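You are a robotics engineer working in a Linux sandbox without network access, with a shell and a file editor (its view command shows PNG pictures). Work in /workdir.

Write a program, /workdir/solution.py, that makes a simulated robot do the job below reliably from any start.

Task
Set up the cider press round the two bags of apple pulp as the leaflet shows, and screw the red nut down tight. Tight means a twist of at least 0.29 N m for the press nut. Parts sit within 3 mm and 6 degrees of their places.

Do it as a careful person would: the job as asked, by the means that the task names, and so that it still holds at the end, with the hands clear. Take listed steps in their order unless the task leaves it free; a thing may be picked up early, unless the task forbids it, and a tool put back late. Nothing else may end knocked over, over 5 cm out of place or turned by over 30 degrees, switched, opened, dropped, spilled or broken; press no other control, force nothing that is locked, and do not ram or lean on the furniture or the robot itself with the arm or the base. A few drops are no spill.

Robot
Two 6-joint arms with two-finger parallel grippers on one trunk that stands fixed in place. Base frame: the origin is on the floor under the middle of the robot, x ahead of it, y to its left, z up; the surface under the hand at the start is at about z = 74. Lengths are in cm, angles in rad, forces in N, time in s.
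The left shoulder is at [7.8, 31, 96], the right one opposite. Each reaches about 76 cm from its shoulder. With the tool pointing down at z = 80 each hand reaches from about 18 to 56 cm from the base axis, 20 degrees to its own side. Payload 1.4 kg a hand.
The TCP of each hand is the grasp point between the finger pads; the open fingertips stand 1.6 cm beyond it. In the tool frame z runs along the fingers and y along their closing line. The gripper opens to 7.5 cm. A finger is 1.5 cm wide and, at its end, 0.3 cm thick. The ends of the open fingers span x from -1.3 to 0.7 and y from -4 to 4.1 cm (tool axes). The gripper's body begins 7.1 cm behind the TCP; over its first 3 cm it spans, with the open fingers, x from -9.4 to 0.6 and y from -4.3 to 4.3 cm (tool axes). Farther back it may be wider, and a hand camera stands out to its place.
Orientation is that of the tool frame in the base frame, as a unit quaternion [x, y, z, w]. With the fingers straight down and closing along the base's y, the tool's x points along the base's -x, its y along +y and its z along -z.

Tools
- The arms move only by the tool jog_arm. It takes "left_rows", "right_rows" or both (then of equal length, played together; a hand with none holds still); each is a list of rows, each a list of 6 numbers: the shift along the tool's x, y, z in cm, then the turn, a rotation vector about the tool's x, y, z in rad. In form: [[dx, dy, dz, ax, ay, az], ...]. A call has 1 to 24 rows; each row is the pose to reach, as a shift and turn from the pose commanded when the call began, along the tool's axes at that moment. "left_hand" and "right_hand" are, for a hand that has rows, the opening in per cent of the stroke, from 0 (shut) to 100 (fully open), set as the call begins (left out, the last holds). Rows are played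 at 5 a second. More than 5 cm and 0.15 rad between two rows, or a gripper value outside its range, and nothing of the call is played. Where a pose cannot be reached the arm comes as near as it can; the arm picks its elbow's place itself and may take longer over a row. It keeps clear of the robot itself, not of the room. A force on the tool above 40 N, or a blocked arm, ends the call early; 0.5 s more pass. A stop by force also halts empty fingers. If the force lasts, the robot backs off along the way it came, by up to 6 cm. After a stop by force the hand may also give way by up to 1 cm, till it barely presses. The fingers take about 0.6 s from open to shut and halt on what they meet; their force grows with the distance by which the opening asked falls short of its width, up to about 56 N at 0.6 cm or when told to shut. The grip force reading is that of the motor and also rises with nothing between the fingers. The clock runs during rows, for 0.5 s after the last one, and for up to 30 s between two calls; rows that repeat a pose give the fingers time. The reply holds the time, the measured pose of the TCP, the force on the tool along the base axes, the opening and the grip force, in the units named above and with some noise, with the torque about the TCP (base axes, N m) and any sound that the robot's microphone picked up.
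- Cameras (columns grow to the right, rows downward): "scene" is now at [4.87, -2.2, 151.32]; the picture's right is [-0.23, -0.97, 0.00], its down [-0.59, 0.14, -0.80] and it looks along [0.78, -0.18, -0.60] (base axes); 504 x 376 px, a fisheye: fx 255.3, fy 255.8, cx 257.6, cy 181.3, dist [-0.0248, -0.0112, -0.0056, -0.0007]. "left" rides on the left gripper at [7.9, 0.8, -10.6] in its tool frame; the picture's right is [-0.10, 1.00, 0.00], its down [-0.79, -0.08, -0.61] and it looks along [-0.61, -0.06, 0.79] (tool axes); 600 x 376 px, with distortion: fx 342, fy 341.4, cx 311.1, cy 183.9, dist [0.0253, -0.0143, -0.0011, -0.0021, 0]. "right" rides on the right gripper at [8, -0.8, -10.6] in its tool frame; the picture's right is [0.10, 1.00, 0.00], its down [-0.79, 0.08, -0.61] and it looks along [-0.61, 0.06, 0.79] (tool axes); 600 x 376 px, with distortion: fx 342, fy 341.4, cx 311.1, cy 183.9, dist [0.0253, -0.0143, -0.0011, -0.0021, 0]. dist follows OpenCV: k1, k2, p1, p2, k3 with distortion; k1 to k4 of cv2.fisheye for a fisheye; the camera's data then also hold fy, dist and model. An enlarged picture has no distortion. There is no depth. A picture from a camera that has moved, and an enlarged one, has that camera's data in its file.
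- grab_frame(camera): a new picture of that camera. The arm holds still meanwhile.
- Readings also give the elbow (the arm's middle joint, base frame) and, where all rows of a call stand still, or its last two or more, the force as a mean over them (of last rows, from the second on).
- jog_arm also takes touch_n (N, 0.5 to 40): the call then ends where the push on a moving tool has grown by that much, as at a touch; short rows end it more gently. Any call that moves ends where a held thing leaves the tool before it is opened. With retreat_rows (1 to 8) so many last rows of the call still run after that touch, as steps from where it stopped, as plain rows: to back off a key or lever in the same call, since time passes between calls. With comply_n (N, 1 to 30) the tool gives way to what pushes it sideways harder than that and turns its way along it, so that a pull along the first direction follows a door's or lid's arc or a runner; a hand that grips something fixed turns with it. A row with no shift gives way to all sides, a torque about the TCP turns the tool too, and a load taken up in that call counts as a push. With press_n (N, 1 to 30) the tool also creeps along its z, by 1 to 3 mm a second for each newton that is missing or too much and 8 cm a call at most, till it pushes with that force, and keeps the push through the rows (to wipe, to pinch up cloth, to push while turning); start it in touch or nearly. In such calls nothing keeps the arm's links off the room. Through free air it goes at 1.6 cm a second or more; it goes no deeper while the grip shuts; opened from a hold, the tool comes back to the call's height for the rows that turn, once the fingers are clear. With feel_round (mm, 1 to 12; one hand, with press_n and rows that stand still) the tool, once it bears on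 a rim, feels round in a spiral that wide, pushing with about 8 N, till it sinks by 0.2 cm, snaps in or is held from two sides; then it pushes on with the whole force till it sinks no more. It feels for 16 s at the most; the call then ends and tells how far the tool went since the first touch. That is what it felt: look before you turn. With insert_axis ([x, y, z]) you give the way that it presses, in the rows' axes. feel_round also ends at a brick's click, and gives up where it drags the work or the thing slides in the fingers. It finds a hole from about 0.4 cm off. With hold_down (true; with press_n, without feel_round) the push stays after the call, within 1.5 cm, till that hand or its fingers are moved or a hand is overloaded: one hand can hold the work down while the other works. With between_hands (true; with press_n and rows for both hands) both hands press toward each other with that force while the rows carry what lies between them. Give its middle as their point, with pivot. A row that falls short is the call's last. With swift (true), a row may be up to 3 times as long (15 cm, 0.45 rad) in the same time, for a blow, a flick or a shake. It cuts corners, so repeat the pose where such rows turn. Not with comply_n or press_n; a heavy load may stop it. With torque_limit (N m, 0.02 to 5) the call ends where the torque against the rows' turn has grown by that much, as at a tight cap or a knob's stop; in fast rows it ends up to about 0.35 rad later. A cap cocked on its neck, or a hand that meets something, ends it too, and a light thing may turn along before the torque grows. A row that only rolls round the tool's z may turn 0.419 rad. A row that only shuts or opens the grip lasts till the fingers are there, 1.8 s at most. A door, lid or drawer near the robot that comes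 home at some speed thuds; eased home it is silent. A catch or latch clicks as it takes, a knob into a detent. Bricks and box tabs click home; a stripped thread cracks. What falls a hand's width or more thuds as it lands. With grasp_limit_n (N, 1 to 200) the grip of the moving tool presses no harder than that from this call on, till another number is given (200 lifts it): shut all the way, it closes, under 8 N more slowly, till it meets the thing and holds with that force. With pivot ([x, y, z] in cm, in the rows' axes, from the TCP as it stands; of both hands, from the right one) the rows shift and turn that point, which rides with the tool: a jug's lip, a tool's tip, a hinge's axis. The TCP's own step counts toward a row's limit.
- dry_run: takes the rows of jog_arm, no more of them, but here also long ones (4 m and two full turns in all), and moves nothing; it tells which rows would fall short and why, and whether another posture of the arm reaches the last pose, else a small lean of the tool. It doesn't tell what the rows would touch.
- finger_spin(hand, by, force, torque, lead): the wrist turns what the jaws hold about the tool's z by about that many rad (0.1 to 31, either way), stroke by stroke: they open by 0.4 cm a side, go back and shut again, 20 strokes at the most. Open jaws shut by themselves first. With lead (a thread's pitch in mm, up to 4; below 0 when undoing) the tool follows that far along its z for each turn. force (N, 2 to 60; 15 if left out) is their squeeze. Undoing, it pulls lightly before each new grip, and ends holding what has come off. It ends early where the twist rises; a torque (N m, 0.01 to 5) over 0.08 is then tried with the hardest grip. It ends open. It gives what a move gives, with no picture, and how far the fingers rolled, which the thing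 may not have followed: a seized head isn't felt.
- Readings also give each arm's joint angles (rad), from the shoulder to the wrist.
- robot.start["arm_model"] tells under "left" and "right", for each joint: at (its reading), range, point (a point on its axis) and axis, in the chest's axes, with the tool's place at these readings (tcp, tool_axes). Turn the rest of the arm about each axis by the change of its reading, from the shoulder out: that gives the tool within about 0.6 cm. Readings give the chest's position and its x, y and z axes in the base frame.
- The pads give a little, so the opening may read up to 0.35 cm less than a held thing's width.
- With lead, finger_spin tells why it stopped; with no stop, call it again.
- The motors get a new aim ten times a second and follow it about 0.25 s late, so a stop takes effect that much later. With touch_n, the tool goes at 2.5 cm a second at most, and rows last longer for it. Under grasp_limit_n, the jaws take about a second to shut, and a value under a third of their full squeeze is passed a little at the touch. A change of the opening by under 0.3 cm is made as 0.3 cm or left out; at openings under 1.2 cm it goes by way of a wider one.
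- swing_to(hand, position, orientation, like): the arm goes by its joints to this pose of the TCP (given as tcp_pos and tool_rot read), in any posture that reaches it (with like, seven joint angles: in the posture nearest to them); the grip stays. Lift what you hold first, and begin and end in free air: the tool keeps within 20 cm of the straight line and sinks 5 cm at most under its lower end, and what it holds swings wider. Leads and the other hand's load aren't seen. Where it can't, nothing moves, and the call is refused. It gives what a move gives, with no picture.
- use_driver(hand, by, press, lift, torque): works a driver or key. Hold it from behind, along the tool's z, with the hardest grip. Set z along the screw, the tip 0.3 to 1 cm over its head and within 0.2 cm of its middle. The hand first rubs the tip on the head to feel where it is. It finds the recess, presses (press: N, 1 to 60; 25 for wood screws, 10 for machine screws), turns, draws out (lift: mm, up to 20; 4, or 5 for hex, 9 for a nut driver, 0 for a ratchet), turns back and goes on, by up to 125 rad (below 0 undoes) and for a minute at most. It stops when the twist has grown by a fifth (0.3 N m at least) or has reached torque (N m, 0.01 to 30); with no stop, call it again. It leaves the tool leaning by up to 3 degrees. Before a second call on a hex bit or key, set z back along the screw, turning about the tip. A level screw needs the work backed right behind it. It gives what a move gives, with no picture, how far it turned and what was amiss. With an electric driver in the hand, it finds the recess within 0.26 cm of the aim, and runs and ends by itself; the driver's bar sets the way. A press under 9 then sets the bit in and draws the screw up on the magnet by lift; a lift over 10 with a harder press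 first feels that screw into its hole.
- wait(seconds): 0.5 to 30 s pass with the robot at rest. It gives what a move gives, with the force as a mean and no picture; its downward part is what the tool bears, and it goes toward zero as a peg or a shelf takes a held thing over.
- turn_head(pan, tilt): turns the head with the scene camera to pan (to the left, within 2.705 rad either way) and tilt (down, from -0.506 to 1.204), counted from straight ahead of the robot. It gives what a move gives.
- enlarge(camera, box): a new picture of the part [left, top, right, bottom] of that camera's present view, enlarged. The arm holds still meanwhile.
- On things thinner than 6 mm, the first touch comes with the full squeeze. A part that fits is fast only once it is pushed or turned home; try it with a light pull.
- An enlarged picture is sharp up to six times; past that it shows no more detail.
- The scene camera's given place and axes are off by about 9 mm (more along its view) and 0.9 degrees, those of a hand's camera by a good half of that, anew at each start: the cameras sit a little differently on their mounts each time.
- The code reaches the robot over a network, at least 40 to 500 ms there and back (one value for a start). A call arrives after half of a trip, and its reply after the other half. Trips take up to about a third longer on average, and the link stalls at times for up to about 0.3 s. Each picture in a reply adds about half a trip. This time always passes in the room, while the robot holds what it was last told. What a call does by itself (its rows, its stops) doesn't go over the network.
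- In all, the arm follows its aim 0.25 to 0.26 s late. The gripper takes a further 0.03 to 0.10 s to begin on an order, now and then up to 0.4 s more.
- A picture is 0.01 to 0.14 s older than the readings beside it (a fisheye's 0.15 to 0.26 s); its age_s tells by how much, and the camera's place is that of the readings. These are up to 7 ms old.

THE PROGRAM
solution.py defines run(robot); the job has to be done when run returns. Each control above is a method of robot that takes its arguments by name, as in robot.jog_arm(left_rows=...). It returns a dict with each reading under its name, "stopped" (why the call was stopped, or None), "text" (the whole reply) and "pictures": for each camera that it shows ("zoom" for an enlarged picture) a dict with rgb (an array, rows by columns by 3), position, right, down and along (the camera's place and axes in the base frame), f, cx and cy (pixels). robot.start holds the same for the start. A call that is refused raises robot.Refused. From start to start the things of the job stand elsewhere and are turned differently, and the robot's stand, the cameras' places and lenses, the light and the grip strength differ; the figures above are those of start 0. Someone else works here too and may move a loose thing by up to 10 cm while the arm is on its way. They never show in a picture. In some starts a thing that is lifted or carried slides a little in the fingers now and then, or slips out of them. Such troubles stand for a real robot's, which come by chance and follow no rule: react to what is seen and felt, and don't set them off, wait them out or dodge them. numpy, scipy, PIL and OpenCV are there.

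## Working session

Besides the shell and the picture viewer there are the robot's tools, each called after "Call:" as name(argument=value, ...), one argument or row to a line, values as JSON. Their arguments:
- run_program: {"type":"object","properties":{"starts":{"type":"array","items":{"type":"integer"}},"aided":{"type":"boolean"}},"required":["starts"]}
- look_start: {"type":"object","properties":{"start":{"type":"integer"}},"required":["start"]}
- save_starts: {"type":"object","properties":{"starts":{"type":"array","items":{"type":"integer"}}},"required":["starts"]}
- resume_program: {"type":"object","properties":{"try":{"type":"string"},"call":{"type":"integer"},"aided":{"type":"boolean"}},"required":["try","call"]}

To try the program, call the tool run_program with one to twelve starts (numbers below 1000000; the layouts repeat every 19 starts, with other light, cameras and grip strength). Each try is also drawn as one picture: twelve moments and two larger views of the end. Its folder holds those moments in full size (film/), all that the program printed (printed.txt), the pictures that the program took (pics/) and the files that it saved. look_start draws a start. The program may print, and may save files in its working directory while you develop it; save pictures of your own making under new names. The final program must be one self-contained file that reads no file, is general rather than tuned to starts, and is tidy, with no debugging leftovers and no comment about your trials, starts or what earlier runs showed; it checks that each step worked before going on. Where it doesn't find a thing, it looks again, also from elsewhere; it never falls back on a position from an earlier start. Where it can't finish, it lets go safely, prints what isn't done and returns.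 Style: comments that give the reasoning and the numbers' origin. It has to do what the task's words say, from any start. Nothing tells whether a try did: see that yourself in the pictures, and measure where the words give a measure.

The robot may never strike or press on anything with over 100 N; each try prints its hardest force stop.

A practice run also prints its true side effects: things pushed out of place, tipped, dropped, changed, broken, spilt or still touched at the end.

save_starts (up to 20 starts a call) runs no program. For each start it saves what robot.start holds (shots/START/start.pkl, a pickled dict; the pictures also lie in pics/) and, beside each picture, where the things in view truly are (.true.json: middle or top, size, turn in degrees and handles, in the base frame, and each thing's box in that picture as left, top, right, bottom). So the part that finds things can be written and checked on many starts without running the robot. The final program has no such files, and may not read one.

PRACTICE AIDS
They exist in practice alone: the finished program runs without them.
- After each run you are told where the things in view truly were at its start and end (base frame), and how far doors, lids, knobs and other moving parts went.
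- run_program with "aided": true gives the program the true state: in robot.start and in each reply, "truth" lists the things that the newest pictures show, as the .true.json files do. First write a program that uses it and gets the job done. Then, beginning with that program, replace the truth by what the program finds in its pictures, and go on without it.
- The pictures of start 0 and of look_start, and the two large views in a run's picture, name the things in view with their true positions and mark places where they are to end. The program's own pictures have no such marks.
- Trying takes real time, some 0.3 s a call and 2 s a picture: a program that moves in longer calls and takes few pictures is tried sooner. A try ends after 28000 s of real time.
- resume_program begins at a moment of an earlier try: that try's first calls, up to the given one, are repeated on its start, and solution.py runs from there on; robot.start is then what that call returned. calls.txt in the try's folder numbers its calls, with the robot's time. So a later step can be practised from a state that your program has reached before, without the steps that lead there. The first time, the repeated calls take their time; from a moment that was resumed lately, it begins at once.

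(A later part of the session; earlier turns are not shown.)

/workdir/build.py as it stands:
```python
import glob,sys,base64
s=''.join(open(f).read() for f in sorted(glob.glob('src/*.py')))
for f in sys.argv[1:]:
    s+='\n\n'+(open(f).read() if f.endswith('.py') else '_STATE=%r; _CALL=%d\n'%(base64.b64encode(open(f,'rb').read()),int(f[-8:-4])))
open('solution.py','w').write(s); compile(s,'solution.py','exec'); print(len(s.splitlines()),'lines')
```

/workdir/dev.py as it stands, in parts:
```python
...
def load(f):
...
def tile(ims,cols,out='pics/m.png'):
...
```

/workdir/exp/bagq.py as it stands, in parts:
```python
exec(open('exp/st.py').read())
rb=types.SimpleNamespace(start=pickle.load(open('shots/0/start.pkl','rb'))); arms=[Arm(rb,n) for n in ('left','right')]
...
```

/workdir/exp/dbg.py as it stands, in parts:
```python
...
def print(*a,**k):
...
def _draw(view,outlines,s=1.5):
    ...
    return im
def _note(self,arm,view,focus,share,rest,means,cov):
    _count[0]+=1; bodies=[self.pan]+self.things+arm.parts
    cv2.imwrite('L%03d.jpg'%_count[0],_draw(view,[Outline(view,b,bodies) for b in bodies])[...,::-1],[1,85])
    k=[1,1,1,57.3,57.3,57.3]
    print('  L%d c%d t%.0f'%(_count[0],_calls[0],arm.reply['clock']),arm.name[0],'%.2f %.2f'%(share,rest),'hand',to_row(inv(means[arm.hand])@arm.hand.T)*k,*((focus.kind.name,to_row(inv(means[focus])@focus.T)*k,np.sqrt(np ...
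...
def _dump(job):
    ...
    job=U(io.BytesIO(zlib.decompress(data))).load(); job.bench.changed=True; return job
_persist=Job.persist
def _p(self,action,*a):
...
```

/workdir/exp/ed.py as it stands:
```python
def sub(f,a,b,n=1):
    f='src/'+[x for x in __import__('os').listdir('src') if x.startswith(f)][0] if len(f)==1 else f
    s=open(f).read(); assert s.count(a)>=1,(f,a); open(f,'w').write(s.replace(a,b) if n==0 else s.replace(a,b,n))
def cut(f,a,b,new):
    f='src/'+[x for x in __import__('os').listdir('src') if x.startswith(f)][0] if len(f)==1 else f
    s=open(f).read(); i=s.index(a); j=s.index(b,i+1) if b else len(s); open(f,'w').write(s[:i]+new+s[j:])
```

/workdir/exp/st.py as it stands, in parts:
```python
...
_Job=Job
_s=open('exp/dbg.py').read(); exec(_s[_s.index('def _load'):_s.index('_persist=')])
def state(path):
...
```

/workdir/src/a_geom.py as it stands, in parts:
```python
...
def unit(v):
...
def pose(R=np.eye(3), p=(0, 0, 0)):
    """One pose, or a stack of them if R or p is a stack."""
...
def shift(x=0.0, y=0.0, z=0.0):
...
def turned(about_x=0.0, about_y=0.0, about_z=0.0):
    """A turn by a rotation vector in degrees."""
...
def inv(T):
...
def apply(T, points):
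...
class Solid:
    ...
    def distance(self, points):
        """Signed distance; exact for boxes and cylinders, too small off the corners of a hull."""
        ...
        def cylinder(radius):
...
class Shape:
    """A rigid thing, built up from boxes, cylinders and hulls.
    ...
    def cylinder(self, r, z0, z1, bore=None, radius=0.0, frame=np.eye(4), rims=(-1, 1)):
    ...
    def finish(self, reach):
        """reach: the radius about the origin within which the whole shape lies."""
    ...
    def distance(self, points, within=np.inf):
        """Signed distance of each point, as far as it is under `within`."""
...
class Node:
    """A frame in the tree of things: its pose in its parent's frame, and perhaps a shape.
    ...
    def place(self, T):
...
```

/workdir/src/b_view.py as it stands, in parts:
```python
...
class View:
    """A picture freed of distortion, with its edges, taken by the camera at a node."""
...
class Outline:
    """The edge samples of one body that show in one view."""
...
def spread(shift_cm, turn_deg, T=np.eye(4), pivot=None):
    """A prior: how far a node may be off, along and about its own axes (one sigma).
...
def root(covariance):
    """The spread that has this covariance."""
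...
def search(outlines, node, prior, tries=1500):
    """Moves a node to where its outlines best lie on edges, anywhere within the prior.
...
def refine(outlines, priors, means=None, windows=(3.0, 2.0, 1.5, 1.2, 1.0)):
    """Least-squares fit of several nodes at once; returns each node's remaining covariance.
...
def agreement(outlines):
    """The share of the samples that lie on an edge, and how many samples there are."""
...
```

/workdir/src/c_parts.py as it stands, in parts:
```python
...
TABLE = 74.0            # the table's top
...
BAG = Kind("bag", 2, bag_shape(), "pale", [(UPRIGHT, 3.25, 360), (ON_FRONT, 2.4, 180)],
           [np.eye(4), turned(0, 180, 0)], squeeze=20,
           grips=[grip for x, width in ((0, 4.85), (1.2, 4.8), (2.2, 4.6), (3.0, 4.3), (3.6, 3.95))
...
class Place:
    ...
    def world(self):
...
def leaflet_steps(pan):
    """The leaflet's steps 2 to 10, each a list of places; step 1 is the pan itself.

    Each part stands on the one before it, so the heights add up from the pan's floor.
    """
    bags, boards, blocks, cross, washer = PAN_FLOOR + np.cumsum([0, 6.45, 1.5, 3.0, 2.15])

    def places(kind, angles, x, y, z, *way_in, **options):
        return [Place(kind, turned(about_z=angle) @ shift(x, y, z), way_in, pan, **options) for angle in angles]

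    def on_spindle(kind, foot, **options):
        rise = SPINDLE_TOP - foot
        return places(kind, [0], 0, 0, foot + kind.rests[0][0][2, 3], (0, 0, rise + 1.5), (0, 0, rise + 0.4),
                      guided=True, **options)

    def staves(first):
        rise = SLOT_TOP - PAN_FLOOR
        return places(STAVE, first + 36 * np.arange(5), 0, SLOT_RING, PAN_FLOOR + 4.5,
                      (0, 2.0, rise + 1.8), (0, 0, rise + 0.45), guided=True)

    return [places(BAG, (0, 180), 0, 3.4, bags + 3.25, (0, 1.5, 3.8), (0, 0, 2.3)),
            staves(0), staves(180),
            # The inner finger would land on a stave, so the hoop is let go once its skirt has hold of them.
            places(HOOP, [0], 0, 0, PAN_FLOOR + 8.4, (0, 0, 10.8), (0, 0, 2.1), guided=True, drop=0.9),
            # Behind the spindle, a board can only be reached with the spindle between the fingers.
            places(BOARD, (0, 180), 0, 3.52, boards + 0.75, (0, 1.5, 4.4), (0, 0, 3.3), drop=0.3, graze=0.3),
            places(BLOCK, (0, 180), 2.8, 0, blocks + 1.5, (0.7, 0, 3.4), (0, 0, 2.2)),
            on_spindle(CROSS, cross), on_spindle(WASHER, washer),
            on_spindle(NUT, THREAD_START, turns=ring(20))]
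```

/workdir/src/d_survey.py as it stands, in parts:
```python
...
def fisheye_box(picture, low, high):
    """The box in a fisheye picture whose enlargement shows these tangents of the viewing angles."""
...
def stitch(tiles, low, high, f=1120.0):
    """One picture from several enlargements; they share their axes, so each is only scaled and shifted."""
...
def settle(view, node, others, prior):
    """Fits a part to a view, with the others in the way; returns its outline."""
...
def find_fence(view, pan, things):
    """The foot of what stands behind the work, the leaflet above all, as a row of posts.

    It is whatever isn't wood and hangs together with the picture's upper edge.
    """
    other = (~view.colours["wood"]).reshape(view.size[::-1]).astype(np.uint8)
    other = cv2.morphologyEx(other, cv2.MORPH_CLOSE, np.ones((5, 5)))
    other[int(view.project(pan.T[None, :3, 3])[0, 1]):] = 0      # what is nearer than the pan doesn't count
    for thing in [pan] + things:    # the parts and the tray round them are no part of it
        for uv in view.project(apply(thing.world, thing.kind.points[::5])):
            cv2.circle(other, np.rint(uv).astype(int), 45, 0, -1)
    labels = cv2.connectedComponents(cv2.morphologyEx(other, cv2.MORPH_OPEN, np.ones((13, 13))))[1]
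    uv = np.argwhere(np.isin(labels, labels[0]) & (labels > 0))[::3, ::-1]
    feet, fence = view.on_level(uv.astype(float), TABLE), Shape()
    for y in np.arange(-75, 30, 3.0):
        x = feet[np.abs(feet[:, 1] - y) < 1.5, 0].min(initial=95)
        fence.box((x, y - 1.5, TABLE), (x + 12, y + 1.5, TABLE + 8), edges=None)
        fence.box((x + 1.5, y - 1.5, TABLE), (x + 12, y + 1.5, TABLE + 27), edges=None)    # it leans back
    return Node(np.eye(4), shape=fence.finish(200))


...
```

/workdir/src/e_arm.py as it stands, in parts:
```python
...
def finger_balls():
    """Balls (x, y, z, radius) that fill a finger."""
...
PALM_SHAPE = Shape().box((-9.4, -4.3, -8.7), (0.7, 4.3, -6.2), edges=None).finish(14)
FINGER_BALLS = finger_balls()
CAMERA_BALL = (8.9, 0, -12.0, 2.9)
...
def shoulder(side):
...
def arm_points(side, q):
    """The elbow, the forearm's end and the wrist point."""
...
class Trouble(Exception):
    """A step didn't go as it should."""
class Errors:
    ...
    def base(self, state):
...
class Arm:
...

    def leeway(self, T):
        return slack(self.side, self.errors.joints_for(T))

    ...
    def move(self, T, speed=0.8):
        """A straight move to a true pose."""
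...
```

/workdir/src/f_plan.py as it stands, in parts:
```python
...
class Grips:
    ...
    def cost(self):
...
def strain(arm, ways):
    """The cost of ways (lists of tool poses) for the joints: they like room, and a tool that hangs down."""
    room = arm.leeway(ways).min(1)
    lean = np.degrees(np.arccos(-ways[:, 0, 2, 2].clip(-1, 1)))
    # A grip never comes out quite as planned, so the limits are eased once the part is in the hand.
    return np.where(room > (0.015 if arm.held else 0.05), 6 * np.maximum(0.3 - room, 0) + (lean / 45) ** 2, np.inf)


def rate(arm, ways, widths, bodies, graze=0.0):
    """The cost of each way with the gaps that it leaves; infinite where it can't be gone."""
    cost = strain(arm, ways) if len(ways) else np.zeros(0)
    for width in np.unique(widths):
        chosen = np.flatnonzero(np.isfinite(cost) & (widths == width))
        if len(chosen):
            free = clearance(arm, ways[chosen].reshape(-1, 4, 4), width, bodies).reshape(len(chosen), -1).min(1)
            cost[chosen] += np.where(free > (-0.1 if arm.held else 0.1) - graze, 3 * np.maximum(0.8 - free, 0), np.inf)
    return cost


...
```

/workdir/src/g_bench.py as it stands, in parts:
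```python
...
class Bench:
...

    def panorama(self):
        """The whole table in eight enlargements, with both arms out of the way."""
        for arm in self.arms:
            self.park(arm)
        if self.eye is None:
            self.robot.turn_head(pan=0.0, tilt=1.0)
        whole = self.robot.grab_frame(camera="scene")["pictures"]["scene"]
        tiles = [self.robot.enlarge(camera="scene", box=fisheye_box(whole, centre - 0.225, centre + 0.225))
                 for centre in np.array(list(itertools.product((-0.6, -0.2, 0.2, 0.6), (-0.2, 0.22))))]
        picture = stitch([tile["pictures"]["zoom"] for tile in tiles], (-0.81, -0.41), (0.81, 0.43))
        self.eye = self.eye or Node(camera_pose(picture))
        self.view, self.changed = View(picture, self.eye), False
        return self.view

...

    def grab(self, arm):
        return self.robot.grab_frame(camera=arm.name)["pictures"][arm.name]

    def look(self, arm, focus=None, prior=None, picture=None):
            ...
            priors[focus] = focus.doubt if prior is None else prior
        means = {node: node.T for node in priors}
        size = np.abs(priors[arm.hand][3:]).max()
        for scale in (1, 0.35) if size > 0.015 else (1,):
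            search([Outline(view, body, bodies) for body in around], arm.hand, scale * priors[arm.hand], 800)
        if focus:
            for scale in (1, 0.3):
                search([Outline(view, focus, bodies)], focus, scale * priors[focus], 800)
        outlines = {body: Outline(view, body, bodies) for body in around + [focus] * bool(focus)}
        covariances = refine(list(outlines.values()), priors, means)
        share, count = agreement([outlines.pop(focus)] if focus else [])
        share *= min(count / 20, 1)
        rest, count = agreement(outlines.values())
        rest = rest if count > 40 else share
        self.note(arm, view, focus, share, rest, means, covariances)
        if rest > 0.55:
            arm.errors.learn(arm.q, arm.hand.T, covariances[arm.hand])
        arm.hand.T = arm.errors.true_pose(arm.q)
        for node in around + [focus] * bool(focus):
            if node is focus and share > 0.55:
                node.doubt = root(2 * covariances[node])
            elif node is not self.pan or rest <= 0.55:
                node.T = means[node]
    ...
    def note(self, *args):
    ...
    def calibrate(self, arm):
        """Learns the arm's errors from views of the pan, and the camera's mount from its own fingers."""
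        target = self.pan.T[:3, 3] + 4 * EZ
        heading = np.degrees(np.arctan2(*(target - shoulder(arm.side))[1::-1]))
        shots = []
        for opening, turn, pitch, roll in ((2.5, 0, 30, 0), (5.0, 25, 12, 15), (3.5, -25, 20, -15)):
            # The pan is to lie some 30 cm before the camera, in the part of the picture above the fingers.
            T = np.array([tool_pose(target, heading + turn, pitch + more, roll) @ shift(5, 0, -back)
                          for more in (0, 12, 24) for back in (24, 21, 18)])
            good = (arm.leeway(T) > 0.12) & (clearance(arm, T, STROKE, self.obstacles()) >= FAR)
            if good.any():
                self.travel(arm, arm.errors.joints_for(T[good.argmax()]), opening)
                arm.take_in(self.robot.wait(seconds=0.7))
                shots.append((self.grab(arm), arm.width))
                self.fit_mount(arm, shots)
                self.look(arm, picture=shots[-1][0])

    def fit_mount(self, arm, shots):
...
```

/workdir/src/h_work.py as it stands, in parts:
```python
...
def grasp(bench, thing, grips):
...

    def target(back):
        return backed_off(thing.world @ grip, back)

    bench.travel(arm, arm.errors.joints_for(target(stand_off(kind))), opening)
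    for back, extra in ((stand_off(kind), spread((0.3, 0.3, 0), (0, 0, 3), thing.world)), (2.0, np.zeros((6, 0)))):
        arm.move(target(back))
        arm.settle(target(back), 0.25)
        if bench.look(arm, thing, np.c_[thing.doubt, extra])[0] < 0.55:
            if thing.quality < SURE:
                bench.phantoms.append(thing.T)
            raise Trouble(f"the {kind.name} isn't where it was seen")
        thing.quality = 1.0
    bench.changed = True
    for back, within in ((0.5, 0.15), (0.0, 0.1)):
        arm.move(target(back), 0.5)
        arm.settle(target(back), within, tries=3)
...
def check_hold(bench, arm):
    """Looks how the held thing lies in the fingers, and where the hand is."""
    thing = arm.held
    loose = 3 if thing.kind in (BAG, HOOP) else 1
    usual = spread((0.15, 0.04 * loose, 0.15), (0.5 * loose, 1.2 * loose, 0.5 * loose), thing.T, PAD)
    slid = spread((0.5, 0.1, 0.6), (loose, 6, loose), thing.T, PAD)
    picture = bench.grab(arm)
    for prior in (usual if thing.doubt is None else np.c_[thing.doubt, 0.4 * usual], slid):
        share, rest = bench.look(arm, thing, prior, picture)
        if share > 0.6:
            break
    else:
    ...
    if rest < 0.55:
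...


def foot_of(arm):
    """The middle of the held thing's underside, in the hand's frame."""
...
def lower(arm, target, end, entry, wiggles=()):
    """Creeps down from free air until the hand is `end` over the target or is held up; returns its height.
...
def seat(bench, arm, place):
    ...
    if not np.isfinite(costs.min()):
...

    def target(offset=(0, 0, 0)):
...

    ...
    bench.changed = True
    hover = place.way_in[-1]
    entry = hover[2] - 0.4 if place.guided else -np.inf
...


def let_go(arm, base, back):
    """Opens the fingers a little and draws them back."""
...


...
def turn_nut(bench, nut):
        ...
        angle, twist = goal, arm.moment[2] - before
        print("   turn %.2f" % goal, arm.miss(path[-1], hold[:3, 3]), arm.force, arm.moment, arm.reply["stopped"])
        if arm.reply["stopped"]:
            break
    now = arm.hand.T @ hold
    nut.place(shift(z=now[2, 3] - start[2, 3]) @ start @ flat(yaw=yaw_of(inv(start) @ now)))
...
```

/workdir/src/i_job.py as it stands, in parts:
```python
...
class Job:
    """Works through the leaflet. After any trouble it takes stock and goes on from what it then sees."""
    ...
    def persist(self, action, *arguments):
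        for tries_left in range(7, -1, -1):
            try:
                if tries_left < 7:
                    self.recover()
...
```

```bash
cd /workdir && export OMP_NUM_THREADS=1 OPENBLAS_NUM_THREADS=1; python3 - <<'E'
exec(open('exp/ed.py').read())
# soft limits
sub('f','''    return np.where(room > (0.015 if arm.held else 0.05), 6 * np.maximum(0.3 - room, 0) + (lean / 45) ** 2, np.inf)''',
'''    cost = 6 * np.maximum(0.3 - room, 0) + 200 * np.maximum(0.05 - room, 0) + (lean / 45) ** 2
    return np.where(room > (0.0 if arm.held else 0.02), cost, np.inf)''')
sub('f','''            cost[chosen] += np.where(free > (-0.1 if arm.held else 0.1) - graze, 3 * np.maximum(0.8 - free, 0), np.inf)''',
'''            cost[chosen] += np.where(free + graze > (-0.3 if arm.held else -0.1),
                                     3 * np.maximum(0.8 - free, 0) + 30 * np.maximum(0.1 - graze - free, 0), np.inf)''')
sub('c','''(0, 1.5, 3.8), (0, 0, 2.3)),''','''(0, 1.5, 3.8), (0, 0, 2.3), (0, 0, 0.6)),''')
sub('c','''(0.7, 0, 3.4), (0, 0, 2.2)),''','''(0.7, 0, 3.4), (0, 0, 2.2), (0, 0, 0.6), graze=0.2),''')
sub('c','''(0, 1.5, 4.4), (0, 0, 3.3), drop=0.3''','''(0, 1.5, 4.4), (0, 0, 3.3), (0, 0, 0.9), drop=0.3''')
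sub('c','''[np.eye(4), turned(0, 180, 0)], squeeze=20,''','''[np.eye(4), turned(0, 180, 0)],''')
sub('d','''(x + 12, y + 1.5, TABLE + 8)''','''(x + 40, y + 1.5, TABLE + 8)''')
sub('d','''(x + 12, y + 1.5, TABLE + 27)''','''(x + 40, y + 1.5, TABLE + 27)''')
# scene view
sub('e','''FINGER_BALLS = finger_balls()''','''# What else of the hand may hide things from the scene camera: the motor, the camera's stalk, and the camera
WRIST_SHAPE = Shape().box((-8.5, -3.6, -21), (-0.5, 3.6, -8.7), edges=None).box((-1, -2, -13), (7, 2, -11.4), edges=None) \\
    .box((6.2, -2.8, -14.7), (11.6, 2.8, -9.3), edges=None).finish(24)
FINGER_BALLS = finger_balls()''')
sub('e','''    def leeway(self, T):''','''    def bulk(self):
        """The wrist and the links as bodies, roughly."""
        joints = np.vstack([shoulder(self.side), apply(self.errors.base(self.errors.state), arm_points(self.side, self.q))])
        bodies = [Node(self.hand.T, shape=WRIST_SHAPE)]
        for a, b in zip(joints, joints[1:]):
            z, length = unit(b - a), np.linalg.norm(b - a)
            x = unit(np.cross(z, [0.1, 1, 0]))
            bodies.append(Node(pose(np.c_[x, np.cross(z, x), z], a),
                               shape=Shape().cylinder(4.5, -3, length + 3, rims=()).finish(length + 6)))
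        return bodies

    def leeway(self, T):''')
sub('g','''        whole = self.robot.grab_frame(camera="scene")["pictures"]["scene"]
        tiles = [self.robot.enlarge(camera="scene", box=fisheye_box(whole, centre - 0.225, centre + 0.225))
                 for centre in np.array(list(itertools.product((-0.6, -0.2, 0.2, 0.6), (-0.2, 0.22))))]
        picture = stitch([tile["pictures"]["zoom"] for tile in tiles], (-0.81, -0.41), (0.81, 0.43))
''','''        tiles = [self.zoom(np.array(centre), 0.225) for centre in itertools.product((-0.6, -0.2, 0.2, 0.6), (-0.2, 0.22))]
        picture = stitch(tiles, (-0.81, -0.41), (0.81, 0.43))
''')
sub('g','''    def panorama(self):''','''    def zoom(self, centre, half):
        """An enlargement of the scene camera's view, about these tangents of the viewing angles."""
        box = fisheye_box(self.robot.start["pictures"]["scene"], centre - half, centre + half)
        return self.robot.enlarge(camera="scene", box=box)["pictures"]["zoom"]

    def panorama(self):''')
cut('g','''    def grab(self, arm):''','''        outlines = {body''','''    def grab(self, arm, thing=None):
        """A view of the hand's camera; and one of a thing from the head, as the first hardly tells its distance."""
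        views = [View(self.robot.grab_frame(camera=arm.name)["pictures"][arm.name], arm.camera)]
        if thing:
            seen = (inv(self.eye.T) @ thing.world)[:3, 3]
            views.append(View(self.zoom(seen[:2] / seen[2], 0.17), self.eye))
        return views

    def look(self, arm, views, focus=None, prior=None):
        """Fits the hand's pose, and one thing's within a prior, to the views.

        Returns the share of that thing's outline which is found, and the same for all the rest.
        """
        bodies = [self.pan] + self.things + arm.parts
        eye = arm.camera.world[:3, 3]
        around = [body for body in [self.pan] + self.things
                  if body is not focus and np.linalg.norm(body.world[:3, 3] - eye) < 45]
        priors = {arm.hand: root(arm.errors.prior(arm.q)[0]), **{body: body.doubt for body in around}}
        if focus:
            priors[focus] = focus.doubt if prior is None else prior
        means = {node: node.T for node in priors}

        def outlines(things, views):
            return [Outline(view, thing, bodies + arm.bulk() * (view.camera is self.eye))
                    for view in views for thing in things]

        for scale in (1, 0.35) if np.abs(priors[arm.hand][3:]).max() > 0.015 else (1,):
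            search(outlines(around, views[:1]), arm.hand, scale * priors[arm.hand], 800)
        for scale in (1, 0.3) if focus else ():
            search(outlines([focus], views), focus, scale * priors[focus], 800)
        own, others = outlines([focus] * bool(focus), views), outlines(around, views[:1])
        covariances = refine(own + others + outlines(arm.fingers + [self.pan], views[1:]), priors | {self.pan: self.pan.doubt}, means)
        share, count = agreement(own)
        share *= min(count / 20, 1)
        rest, count = agreement(others)
        rest = rest if count > 40 else share
@@''')
cut('g','''@@''','''        self.note(''','')
sub('g','self.note(arm, view, focus','self.note(arm, views, focus')
sub('g','''refine(own + others + outlines(arm.fingers + [self.pan], views[1:]), priors | {self.pan: self.pan.doubt}, means)''','''refine(own + others + outlines(arm.fingers + around, views[1:]), priors, means)''')
sub('g','''                shots.append((self.grab(arm), arm.width))
                self.fit_mount(arm, shots)
                self.look(arm, picture=shots[-1][0])''','''                picture = self.robot.grab_frame(camera=arm.name)["pictures"][arm.name]
                shots.append((picture, arm.width))
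                self.fit_mount(arm, shots)
                self.look(arm, [View(picture, arm.camera)])''')
sub('h','bench.look(arm, thing, np.c_[thing.doubt, extra])','bench.look(arm, bench.grab(arm), thing, np.c_[thing.doubt, extra])')
sub('h','''    picture = bench.grab(arm)
    for prior in (usual''','''    views = bench.grab(arm, thing)
    for prior in (usual''')
sub('h','bench.look(arm, thing, prior, picture)','bench.look(arm, views, thing, prior)',0)
sub('h','''    picture = bench.grab(arm)
    for prior in (spread((0.2''','''    views = bench.grab(arm, thing)
    for prior in (spread((0.2''')
cut('h','''    hover = place.way_in[-1]''','''def let_go''','''    for offset in place.way_in[1:-1]:
        arm.move(target(offset), 0.6)
        arm.settle(target(offset), 0.12, foot_of(arm))
    hover = place.way_in[-1]
    entry = hover[2] - 0.4 if place.guided else -np.inf
    # If it doesn't go in, it is tried a little nearer and farther, as the hand's camera judges that least well.
    for aside in (0, 0, 0.25, -0.25, 0.5, -0.5) if place.guided else (0, 0):
        arm.move(target(hover), 0.6)
        arm.settle(target(hover), 0.15, foot_of(arm))
        check_hold(bench, arm)
        bias = shift(*aside * unit((thing.world - arm.camera.world)[:2, 3]))
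        arm.settle(bias @ target(hover), 0.06, foot_of(arm), 8)
        # Trays and the table differ by 4 mm, so a part that is only set down is lowered until it is felt to stand.
        end = place.drop - (0.1 if place.base else 0.7)
        height = lower(arm, bias @ target(), end, entry, (0.4, 0.7) if place.guided else ())
        if height < place.drop + (0.45 if place.base else 0.8):
            return goal
    arm.move(target(place.way_in[1]))
    raise Trouble(f"the {thing.kind.name} doesn't go down into its place")


''')
sub('h','''        if arm.reply["stopped"]:
            break
    now =''','''        if arm.reply["stopped"] or twist > 0.7:
            break
    now =''')
sub('h','''arm.reply["stopped"]
    let_go''','''arm.reply["stopped"] or twist > 0.7
    let_go''')
sub('exp/dbg.py','''def _note(self,arm,view,focus''','''def _note(self,arm,views,focus''')
sub('exp/dbg.py','''_draw(view,[Outline(view,b,bodies) for b in bodies])[...,::-1],[1,85])
    k=''','''np.hstack([_draw(view,[Outline(view,b,bodies+arm.bulk()*(view.camera is self.eye)) for b in bodies],564/view.size[1]) for view in views])[...,::-1],[1,85])
    k=''')
sub('exp/dbg.py',"_persist=Job.persist","""_recover=Job.recover
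def _r(self):
    if not any(a.held for a in self.bench.arms) or 1: _dump(self); print('== recover',_calls[0])
    return _recover(self)
Job.recover=_r
_persist=Job.persist""")
sub('exp/st.py',"_s.index('_persist=')","_s.index('_recover=')")
sub('i','''        for tries_left in range(7, -1, -1):
            try:
                if tries_left < 7:''','''        for tries_left in range(3, -1, -1):
            try:
                if tries_left < 3:''')
E
python3 - <<'E'
import pickle
s=pickle.load(open('/workdir/shots/0/start.pkl','rb'))
print({k:(v if k!='rgb' else v.shape) for k,v in s['pictures']['scene'].items()})
E
python3 build.py exp/dbg.py; sed -n '/def grab/,/def note/p' src/g_bench.py
```

```text
{'position': array([  4.87,  -2.2 , 151.32]), 'right': array([-0.2268, -0.9739,  0.    ]), 'down': array([-0.5851,  0.1363, -0.7994]), 'along': array([ 0.7786, -0.1813, -0.6008]), 'f': 255.3, 'cx': 257.6, 'cy': 181.3, 'fy': 255.8, 'dist': array([-0.0248, -0.0112, -0.0056, -0.0007]), 'model': 'fisheye', 'age_s': 0.18, 'rgb': (376, 504, 3)}
2300 lines
    def grab(self, arm, thing=None):
        """A view of the hand's camera; and one of a thing from the head, as the first hardly tells its distance."""
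        views = [View(self.robot.grab_frame(camera=arm.name)["pictures"][arm.name], arm.camera)]
        if thing:
            seen = (inv(self.eye.T) @ thing.world)[:3, 3]
            views.append(View(self.zoom(seen[:2] / seen[2], 0.17), self.eye))
        return views

    def look(self, arm, views, focus=None, prior=None):
        """Fits the hand's pose, and one thing's within a prior, to the views.

        Returns the share of that thing's outline which is found, and the same for all the rest.
        """
        bodies = [self.pan] + self.things + arm.parts
        eye = arm.camera.world[:3, 3]
        around = [body for body in [self.pan] + self.things
                  if body is not focus and np.linalg.norm(body.world[:3, 3] - eye) < 45]
        priors = {arm.hand: root(arm.errors.prior(arm.q)[0]), **{body: body.doubt for body in around}}
        if focus:
            priors[focus] = focus.doubt if prior is None else prior
        means = {node: node.T for node in priors}

        def outlines(things, views):
            return [Outline(view, thing, bodies + arm.bulk() * (view.camera is self.eye))
                    for view in views for thing in things]

        for scale in (1, 0.35) if np.abs(priors[arm.hand][3:]).max() > 0.015 else (1,):
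            search(outlines(around, views[:1]), arm.hand, scale * priors[arm.hand], 800)
        for scale in (1, 0.3) if focus else ():
            search(outlines([focus], views), focus, scale * priors[focus], 800)
        own, others = outlines([focus] * bool(focus), views), outlines(around, views[:1])
        covariances = refine(own + others + outlines(arm.fingers + around, views[1:]), priors, means)
        share, count = agreement(own)
        share *= min(count / 20, 1)
        rest, count = agreement(others)
        rest = rest if count > 40 else share
        self.note(arm, views, focus, share, rest, means, covariances)
        if rest > 0.55:
            arm.errors.learn(arm.q, arm.hand.T, covariances[arm.hand])
        arm.hand.T = arm.errors.true_pose(arm.q)
        for node in around + [focus] * bool(focus):
            if node is focus and share > 0.55:
                node.doubt = root(2 * covariances[node])
            elif node is not self.pan or rest <= 0.55:
                node.T = means[node]
        return share, rest

    def note(self, *args):
```

```bash
cd /workdir && python3 - <<'E'
exec(open('exp/ed.py').read())
sub('g','''        share, count = agreement(own)
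        share *= min(count / 20, 1)
''','''        # The arm's bulk is only roughly known, so what the head fails to see doesn't count against the thing.
        share = max(share * min(count / 20, 1) for share, count in (agreement(own), agreement(own[:1])))
''')
E
python3 build.py exp/dbg.py
```

```text
2300 lines
```

Call:
run_program(
  starts=[40,42,44,46,47,49,54,55],
)

```text
start 40: the program ran to its end; ended at 1633 s after 972 calls; force stops 0; side effects: press board is still touched; picture: runs/025_start40/film.png
truly, at the start (base frame, cm): press pan middle [38.1, -14.0, 83.8], turned -94.0 degrees; oak stave middle [23.1, 12.0, 78.9], turned 67.0 degrees; oak stave middle [31.5, 13.0, 78.9], turned -90.0 degrees; oak stave middle [37.5, 13.0, 78.9], turned -90.0 degrees; oak stave middle [40.8, 14.5, 78.9], turned -117.0 degrees; oak stave middle [55.4, -3.7, 78.5], turned 66.0 degrees; oak stave middle [25.5, 6.0, 78.9], turned -90.0 degrees; oak stave middle [28.9, 3.6, 78.9], turned 58.0 degrees; oak stave middle [40.7, 3.6, 78.9], turned 81.0 degrees; oak stave middle [43.5, 6.0, 78.9], turned -90.0 degrees; oak stave middle [47.6, 3.7, 78.9], turned 118.0 degrees; basket hoop middle [44.3, -47.5, 75.3], turned -90.0 degrees; pulp bag middle [45.0, 23.0, 77.6], turned 0.0 degrees; half board middle [31.6, -50.2, 76.1], turned -90.0 degrees; press block middle [24.5, -36.0, 75.9], turned 0.0 degrees; pulp bag middle [31.4, 23.1, 77.6], turned -55.0 degrees
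truly, at the end (base frame, cm): press pan middle [38.2, -14.0, 83.8], turned -94.0 degrees; oak stave middle [35.5, -20.5, 81.8], turned -22.0 degrees; oak stave middle [40.7, -7.6, 81.8], turned -22.0 degrees; oak stave middle [32.8, -9.4, 81.8], turned -131.0 degrees; oak stave middle [36.4, -7.3, 81.8], turned 14.0 degrees; oak stave middle [30.9, -13.5, 81.8], turned 86.0 degrees; oak stave middle [44.0, -10.4, 81.8], turned -58.0 degrees; oak stave middle [45.1, -14.4, 81.8], turned 87.0 degrees; oak stave middle [43.6, -18.5, 81.8], turned 50.0 degrees; oak stave middle [39.9, -21.0, 81.8], turned -166.0 degrees; oak stave middle [32.2, -17.7, 81.8], turned 122.0 degrees; basket hoop middle [37.7, -14.5, 85.7], turned -106.0 degrees; pulp bag middle [35.0, -13.6, 80.5], turned 86.0 degrees; half board middle [22.2, -48.6, 96.4], turned 137.0 degrees; press block middle [24.5, -36.0, 75.9], turned 0.0 degrees; pulp bag middle [41.9, -14.2, 80.5], turned -94.0 degrees
Trouble: the half board doesn't go down into its place
Trouble: the half board doesn't go down into its place
Trouble: no hand can bring a half board to its place
Trouble: no hand can bring a half board to its place
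Trouble: no hand can bring a half board to its place
Not finished: no hand can bring a half board to its place
End calls 972 real 2002 cpu 159

start 42: the program ran to its end; ended at 2369 s after 1505 calls; force stops 0; side effects: none; picture: runs/025_start42/film.png
truly, at the start (base frame, cm): press pan middle [37.0, -4.5, 83.8], turned -90.0 degrees; oak stave middle [35.2, 34.0, 78.9], turned -92.0 degrees; oak stave middle [22.2, 20.7, 78.9], turned 83.0 degrees; oak stave middle [34.1, 29.3, 78.9], turned -162.0 degrees; oak stave middle [42.2, 20.0, 78.9], turned 8.0 degrees; oak stave middle [46.7, 22.7, 78.9], turned -99.0 degrees; oak stave middle [25.5, 16.0, 78.9], turned -90.0 degrees; oak stave middle [33.4, 18.6, 78.9], turned 135.0 degrees; oak stave middle [37.5, 16.0, 78.9], turned -90.0 degrees; oak stave middle [43.5, 16.0, 78.9], turned -90.0 degrees; oak stave middle [55.6, 6.6, 78.5], turned 25.0 degrees; basket hoop middle [44.3, -37.5, 75.3], turned -90.0 degrees; pulp bag middle [44.7, 35.4, 77.6], turned -30.0 degrees; half board middle [31.6, -40.2, 76.1], turned -90.0 degrees; press block middle [24.5, -26.0, 75.9], turned 0.0 degrees; pulp bag middle [25.0, 32.4, 77.6], turned 76.0 degrees
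truly, at the end (base frame, cm): press pan middle [37.0, -4.5, 83.8], turned -90.0 degrees; oak stave middle [30.0, -4.5, 81.8], turned 90.0 degrees; oak stave middle [31.3, -8.7, 81.8], turned -55.0 degrees; oak stave middle [42.8, -0.4, 81.8], turned 125.0 degrees; oak stave middle [31.3, -0.3, 81.8], turned -126.0 degrees; oak stave middle [39.3, 2.3, 81.8], turned -18.0 degrees; oak stave middle [44.1, -4.5, 81.8], turned -90.0 degrees; oak stave middle [39.2, -11.2, 81.8], turned -162.0 degrees; oak stave middle [42.8, -8.6, 81.8], turned -126.0 degrees; oak stave middle [34.9, 2.2, 81.8], turned 17.0 degrees; oak stave middle [34.8, -11.2, 81.8], turned -18.0 degrees; basket hoop middle [37.2, -4.4, 85.7], turned -40.0 degrees; half board middle [40.6, -4.3, 85.5], turned -90.0 degrees; press block middle [37.0, -7.1, 86.9], turned -90.0 degrees; pulp bag middle [40.5, -4.4, 80.5], turned -90.0 degrees; half board middle [33.5, -4.4, 85.5], turned 90.0 degrees
Trouble: no hand can bring a stave to its place
End calls 1505 real 3076 cpu 221

start 44: the program ran to its end; ended at 3234 s after 1675 calls; force stops 0; side effects: none; picture: runs/025_start44/film.png
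truly, at the start (base frame, cm): press pan middle [42.9, 4.4, 83.8], turned -92.0 degrees; oak stave middle [31.6, 37.1, 78.9], turned 155.0 degrees; oak stave middle [42.8, 39.3, 78.9], turned -100.0 degrees; oak stave middle [41.9, 51.4, 78.5], turned -111.0 degrees; oak stave middle [38.8, 38.6, 78.9], turned 13.0 degrees; oak stave middle [52.7, 32.1, 78.9], turned -91.0 degrees; oak stave middle [28.6, 25.5, 78.9], turned -91.0 degrees; oak stave middle [34.6, 25.4, 78.9], turned -91.0 degrees; oak stave middle [40.6, 25.3, 78.9], turned -91.0 degrees; oak stave middle [44.0, 26.8, 78.9], turned -114.0 degrees; oak stave middle [63.7, 18.9, 78.5], turned 93.0 degrees; basket hoop middle [49.3, -27.5, 75.3], turned -90.0 degrees; pulp bag middle [49.8, 41.5, 77.6], turned 64.0 degrees; half board middle [36.6, -30.2, 76.1], turned -90.0 degrees; press block middle [29.5, -16.0, 75.9], turned 0.0 degrees; pulp bag middle [30.0, 44.5, 77.6], turned 169.0 degrees
truly, at the end (base frame, cm): press pan middle [42.9, 4.4, 83.8], turned -92.0 degrees; oak stave middle [48.8, 8.4, 81.8], turned 123.0 degrees; oak stave middle [48.6, 0.0, 81.8], turned -128.0 degrees; oak stave middle [37.4, 8.7, 81.8], turned 52.0 degrees; oak stave middle [41.0, 11.2, 81.8], turned 16.0 degrees; oak stave middle [44.9, -2.4, 81.8], turned -165.0 degrees; oak stave middle [50.0, 4.1, 81.8], turned -92.0 degrees; oak stave middle [45.4, 11.0, 81.8], turned -20.0 degrees; oak stave middle [37.1, 0.4, 81.8], turned 124.0 degrees; oak stave middle [40.5, -2.2, 81.8], turned 160.0 degrees; oak stave middle [35.8, 4.6, 81.8], turned 87.0 degrees; basket hoop middle [43.0, 4.6, 85.7], turned -101.0 degrees; pulp bag middle [39.8, 4.4, 80.5], turned 88.0 degrees; half board middle [39.4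, 4.5, 85.5], turned 87.0 degrees; press block middle [43.4, 6.9, 86.9], turned 87.0 degrees; pulp bag middle [46.5, 4.2, 80.5], turned -93.0 degrees
End calls 1675 real 3918 cpu 264

start 46: the program ran to its end; ended at 2738 s after 1464 calls; force stops 0; side effects: none; picture: runs/025_start46/film.png
truly, at the start (base frame, cm): press pan middle [39.7, -0.9, 83.8], turned -90.0 degrees; oak stave middle [24.8, 30.4, 78.9], turned 176.0 degrees; oak stave middle [40.8, 31.0, 78.9], turned 72.0 degrees; oak stave middle [41.9, 41.4, 78.9], turned 8.0 degrees; oak stave middle [34.4, 28.5, 78.9], turned 107.0 degrees; oak stave middle [46.5, 25.2, 78.9], turned -88.0 degrees; oak stave middle [25.2, 20.4, 78.9], turned -91.0 degrees; oak stave middle [31.2, 20.2, 78.9], turned -91.0 degrees; oak stave middle [37.2, 20.1, 78.9], turned -91.0 degrees; oak stave middle [43.2, 19.9, 78.9], turned -91.0 degrees; oak stave middle [62.2, 13.1, 78.5], turned -37.0 degrees; basket hoop middle [44.3, -32.5, 75.3], turned -90.0 degrees; pulp bag middle [51.1, 37.4, 77.6], turned -82.0 degrees; half board middle [31.6, -35.2, 76.1], turned -90.0 degrees; press block middle [24.5, -21.0, 75.9], turned 0.0 degrees; pulp bag middle [28.1, 37.6, 77.6], turned 36.0 degrees
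truly, at the end (base frame, cm): press pan middle [39.7, -0.9, 83.8], turned -90.0 degrees; oak stave middle [32.7, -0.8, 81.8], turned 90.0 degrees; oak stave middle [42.0, 5.8, 81.8], turned -18.0 degrees; oak stave middle [37.6, -7.6, 81.8], turned -18.0 degrees; oak stave middle [37.6, 5.9, 81.8], turned -163.0 degrees; oak stave middle [42.0, -7.6, 81.8], turned 18.0 degrees; oak stave middle [45.5, -5.0, 81.8], turned -126.0 degrees; oak stave middle [45.4, 3.3, 81.8], turned -54.0 degrees; oak stave middle [34.1, 3.4, 81.8], turned 54.0 degrees; oak stave middle [34.1, -5.0, 81.8], turned -54.0 degrees; basket hoop middle [39.8, -0.7, 85.7], turned -101.0 degrees; half board middle [36.3, -0.9, 85.5], turned 90.0 degrees; press block middle [39.8, 2.0, 86.9], turned -90.0 degrees; pulp bag middle [43.4, -0.7, 80.5], turned -90.0 degrees; half board middle [43.2, -0.9, 85.5], turned -90.0 degrees; press block middle [39.8, -3.8, 86.9], turned 89.0 degrees
End calls 1464 real 3560 cpu 253

start 47: the program ran to its end; ended at 2864 s after 1536 calls; force stops 0; side effects: none; picture: runs/025_start47/film.png
truly, at the start (base frame, cm): press pan middle [46.6, -3.3, 83.8], turned -86.0 degrees; oak stave middle [43.6, 24.2, 78.9], turned -101.0 degrees; oak stave middle [40.5, 24.5, 78.9], turned -91.0 degrees; oak stave middle [52.3, 28.8, 78.9], turned -7.0 degrees; oak stave middle [52.5, 24.3, 78.9], turned -91.0 degrees; oak stave middle [56.1, 21.5, 78.9], turned 104.0 degrees; oak stave middle [34.4, 17.5, 78.9], turned -91.0 degrees; oak stave middle [40.4, 17.5, 78.9], turned -91.0 degrees; oak stave middle [46.4, 17.4, 78.9], turned -91.0 degrees; oak stave middle [52.4, 17.3, 78.9], turned -91.0 degrees; oak stave middle [67.0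, 11.3, 78.5], turned 6.0 degrees; basket hoop middle [54.1, -36.3, 75.3], turned -87.0 degrees; pulp bag middle [54.1, 34.3, 77.6], turned -1.0 degrees; half board middle [41.6, -39.6, 76.1], turned -87.0 degrees; press block middle [32.8, -24.7, 75.9], turned -12.0 degrees; pulp bag middle [36.0, 32.1, 77.6], turned 1.0 degrees
truly, at the end (base frame, cm): press pan middle [46.6, -3.3, 83.8], turned -86.0 degrees; oak stave middle [49.4, -9.8, 81.8], turned -157.0 degrees; oak stave middle [52.1, 1.3, 81.8], turned -49.0 degrees; oak stave middle [39.5, -3.8, 81.8], turned -86.0 degrees; oak stave middle [45.0, -10.2, 81.8], turned 166.0 degrees; oak stave middle [44.0, 3.3, 81.8], turned 22.0 degrees; oak stave middle [48.3, 3.6, 81.8], turned -14.0 degrees; oak stave middle [40.6, 0.5, 81.8], turned -122.0 degrees; oak stave middle [41.2, -7.9, 81.8], turned -50.0 degrees; oak stave middle [53.7, -2.8, 81.8], turned -86.0 degrees; basket hoop middle [46.7, -3.2, 85.7], turned -53.0 degrees; half board middle [50.4, -3.0, 85.5], turned -86.0 degrees; press block middle [47.0, -5.9, 86.9], turned -86.0 degrees; pulp bag middle [50.2, -2.9, 80.5], turned -85.0 degrees; half board middle [43.1, -3.5, 85.5], turned 95.0 degrees; press block middle [46.6, -0.4, 86.9], turned 93.0 degrees
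Trouble: the half board isn't where it was seen
End calls 1536 real 3527 cpu 225

start 49: the program ran to its end; ended at 1195 s after 827 calls; force stops 0; side effects: none; picture: runs/025_start49/film.png
truly, at the start (base frame, cm): press pan middle [46.4, -10.6, 83.8], turned -87.0 degrees; oak stave middle [31.8, 27.2, 78.9], turned -28.0 degrees; oak stave middle [48.6, 19.7, 78.9], turned -134.0 degrees; oak stave middle [36.5, 15.7, 78.9], turned 96.0 degrees; oak stave middle [37.3, 24.5, 78.9], turned 120.0 degrees; oak stave middle [71.7, 6.1, 78.5], turned 124.0 degrees; oak stave middle [30.8, 9.2, 78.9], turned 87.0 degrees; oak stave middle [48.5, 12.1, 78.9], turned -95.0 degrees; oak stave middle [45.3, 11.6, 78.9], turned -89.0 degrees; oak stave middle [51.3, 11.7, 78.9], turned -89.0 degrees; oak stave middle [57.3, 11.7, 78.9], turned -89.0 degrees; basket hoop middle [54.3, -42.5, 75.3], turned -90.0 degrees; pulp bag middle [54.9, 30.0, 77.6], turned -51.0 degrees; half board middle [41.6, -45.2, 76.1], turned -90.0 degrees; press block middle [34.5, -31.0, 75.9], turned 0.0 degrees; pulp bag middle [43.2, 29.0, 77.6], turned -90.0 degrees
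truly, at the end (base frame, cm): press pan middle [46.4, -10.6, 83.8], turned -87.0 degrees; oak stave middle [43.8, -4.0, 81.8], turned -159.0 degrees; oak stave middle [48.3, -3.7, 81.8], turned 165.0 degrees; oak stave middle [40.5, -6.7, 81.8], turned 57.0 degrees; oak stave middle [51.9, -6.2, 81.8], turned 129.0 degrees; oak stave middle [71.7, 6.1, 78.5], turned 124.0 degrees; oak stave middle [53.4, -10.2, 81.8], turned 93.0 degrees; oak stave middle [48.9, -17.2, 81.8], turned -160.0 degrees; oak stave middle [52.3, -14.4, 81.8], turned -124.0 degrees; oak stave middle [44.6, -17.5, 81.8], turned -15.0 degrees; oak stave middle [40.8, -15.1, 81.8], turned -51.0 degrees; basket hoop middle [54.3, -42.5, 75.3], turned -90.0 degrees; pulp bag middle [43.2, -10.6, 80.6], turned 92.0 degrees; half board middle [41.6, -45.2, 76.1], turned -90.0 degrees; press block middle [34.5, -31.0, 75.9], turned 0.0 degrees; pulp bag middle [49.9, -10.4, 80.6], turned -87.0 degrees
Trouble: no hand can bring a stave to its place
Trouble: no hand can bring a stave to its place
Trouble: no hand can bring a stave to its place
Trouble: no hand can bring a stave to its place
Not finished: no hand can bring a stave to its place
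End calls 827 real 1445 cpu 184

start 54: the program ran to its end; ended at 2702 s after 1485 calls; force stops 0; side effects: none; picture: runs/025_start54/film.png
truly, at the start (base frame, cm): press pan middle [40.6, 4.8, 83.8], turned -87.0 degrees; oak stave middle [23.2, 35.6, 78.9], turned 37.0 degrees; oak stave middle [29.0, 51.1, 78.5], turned -11.0 degrees; oak stave middle [36.7, 48.1, 78.9], turned -179.0 degrees; oak stave middle [38.2, 37.9, 78.9], turned 175.0 degrees; oak stave middle [49.5, 33.0, 78.9], turned -90.0 degrees; oak stave middle [25.5, 26.0, 78.9], turned -90.0 degrees; oak stave middle [31.5, 26.0, 78.9], turned -90.0 degrees; oak stave middle [37.5, 26.0, 78.9], turned -90.0 degrees; oak stave middle [35.9, 20.2, 78.5], turned 150.0 degrees; oak stave middle [52.7, 26.1, 78.9], turned -89.0 degrees; basket hoop middle [44.6, -27.2, 75.3], turned -87.0 degrees; pulp bag middle [50.9, 43.3, 77.6], turned -96.0 degrees; half board middle [32.0, -30.5, 76.1], turned -87.0 degrees; press block middle [24.3, -16.6, 75.9], turned 3.0 degrees; pulp bag middle [30.0, 43.0, 77.6], turned 0.0 degrees
truly, at the end (base frame, cm): press pan middle [40.6, 4.8, 83.8], turned -87.0 degrees; oak stave middle [33.5, 4.4, 81.8], turned -87.0 degrees; oak stave middle [46.1, 9.2, 81.8], turned -51.0 degrees; oak stave middle [38.1, 11.4, 81.8], turned -159.0 degrees; oak stave middle [42.4, 11.6, 81.8], turned 165.0 degrees; oak stave middle [43.2, -1.9, 81.8], turned -159.0 degrees; oak stave middle [46.6, 0.9, 81.8], turned -123.0 degrees; oak stave middle [47.7, 5.1, 81.8], turned -87.0 degrees; oak stave middle [38.8, -2.1, 81.8], turned -15.0 degrees; oak stave middle [34.7, 8.6, 81.8], turned 57.0 degrees; oak stave middle [35.1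, 0.2, 81.8], turned -51.0 degrees; basket hoop middle [40.7, 4.8, 85.7], turned -94.0 degrees; pulp bag middle [44.2, 5.0, 80.5], turned -88.0 degrees; half board middle [37.1, 4.5, 85.5], turned 93.0 degrees; press block middle [40.5, 7.6, 86.9], turned 93.0 degrees; half board middle [44.0, 4.9, 85.5], turned -87.0 degrees
End calls 1485 real 3442 cpu 234

start 55: the program ran to its end; ended at 2864 s after 1506 calls; force stops 0; side effects: none; picture: runs/025_start55/film.png
truly, at the start (base frame, cm): press pan middle [40.3, -2.2, 83.8], turned -94.0 degrees; oak stave middle [45.8, 30.2, 78.9], turned -19.0 degrees; oak stave middle [35.8, 23.5, 78.9], turned -91.0 degrees; oak stave middle [44.7, 25.8, 78.9], turned -126.0 degrees; oak stave middle [36.6, 33.6, 78.9], turned 38.0 degrees; oak stave middle [53.8, 23.3, 78.9], turned -91.0 degrees; oak stave middle [29.7, 16.6, 78.9], turned -91.0 degrees; oak stave middle [35.7, 16.5, 78.9], turned -91.0 degrees; oak stave middle [43.9, 15.6, 78.9], turned 97.0 degrees; oak stave middle [47.7, 16.4, 78.9], turned -91.0 degrees; oak stave middle [65.0, 11.1, 78.5], turned 13.0 degrees; basket hoop middle [49.6, -36.4, 75.3], turned -92.0 degrees; pulp bag middle [52.0, 36.1, 77.6], turned 171.0 degrees; half board middle [36.8, -38.7, 76.1], turned -92.0 degrees; press block middle [30.2, -24.3, 75.9], turned -2.0 degrees; pulp bag middle [28.5, 34.7, 77.6], turned 73.0 degrees
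truly, at the end (base frame, cm): press pan middle [40.3, -2.2, 83.8], turned -94.0 degrees; oak stave middle [46.4, 1.5, 81.8], turned -58.0 degrees; oak stave middle [45.7, -6.7, 81.8], turned -130.0 degrees; oak stave middle [34.3, -6.0, 81.8], turned 122.0 degrees; oak stave middle [34.9, 2.3, 81.8], turned -131.0 degrees; oak stave middle [42.1, -9.1, 81.8], turned 14.0 degrees; oak stave middle [38.7, 4.7, 81.8], turned 14.0 degrees; oak stave middle [37.6, -8.7, 81.8], turned 158.0 degrees; oak stave middle [43.0, 4.3, 81.8], turned -22.0 degrees; oak stave middle [33.3, -1.7, 81.8], turned -94.0 degrees; basket hoop middle [40.3, -2.3, 85.7], turned -87.0 degrees; pulp bag middle [37.2, -2.0, 80.5], turned 86.0 degrees; half board middle [36.8, -1.7, 85.5], turned 85.0 degrees; press block middle [40.6, 0.5, 86.9], turned -95.0 degrees; pulp bag middle [44.0, -2.6, 80.5], turned -96.0 degrees; half board middle [44.0, -2.6, 85.5], turned -94.0 degrees
End calls 1506 real 3581 cpu 205
```

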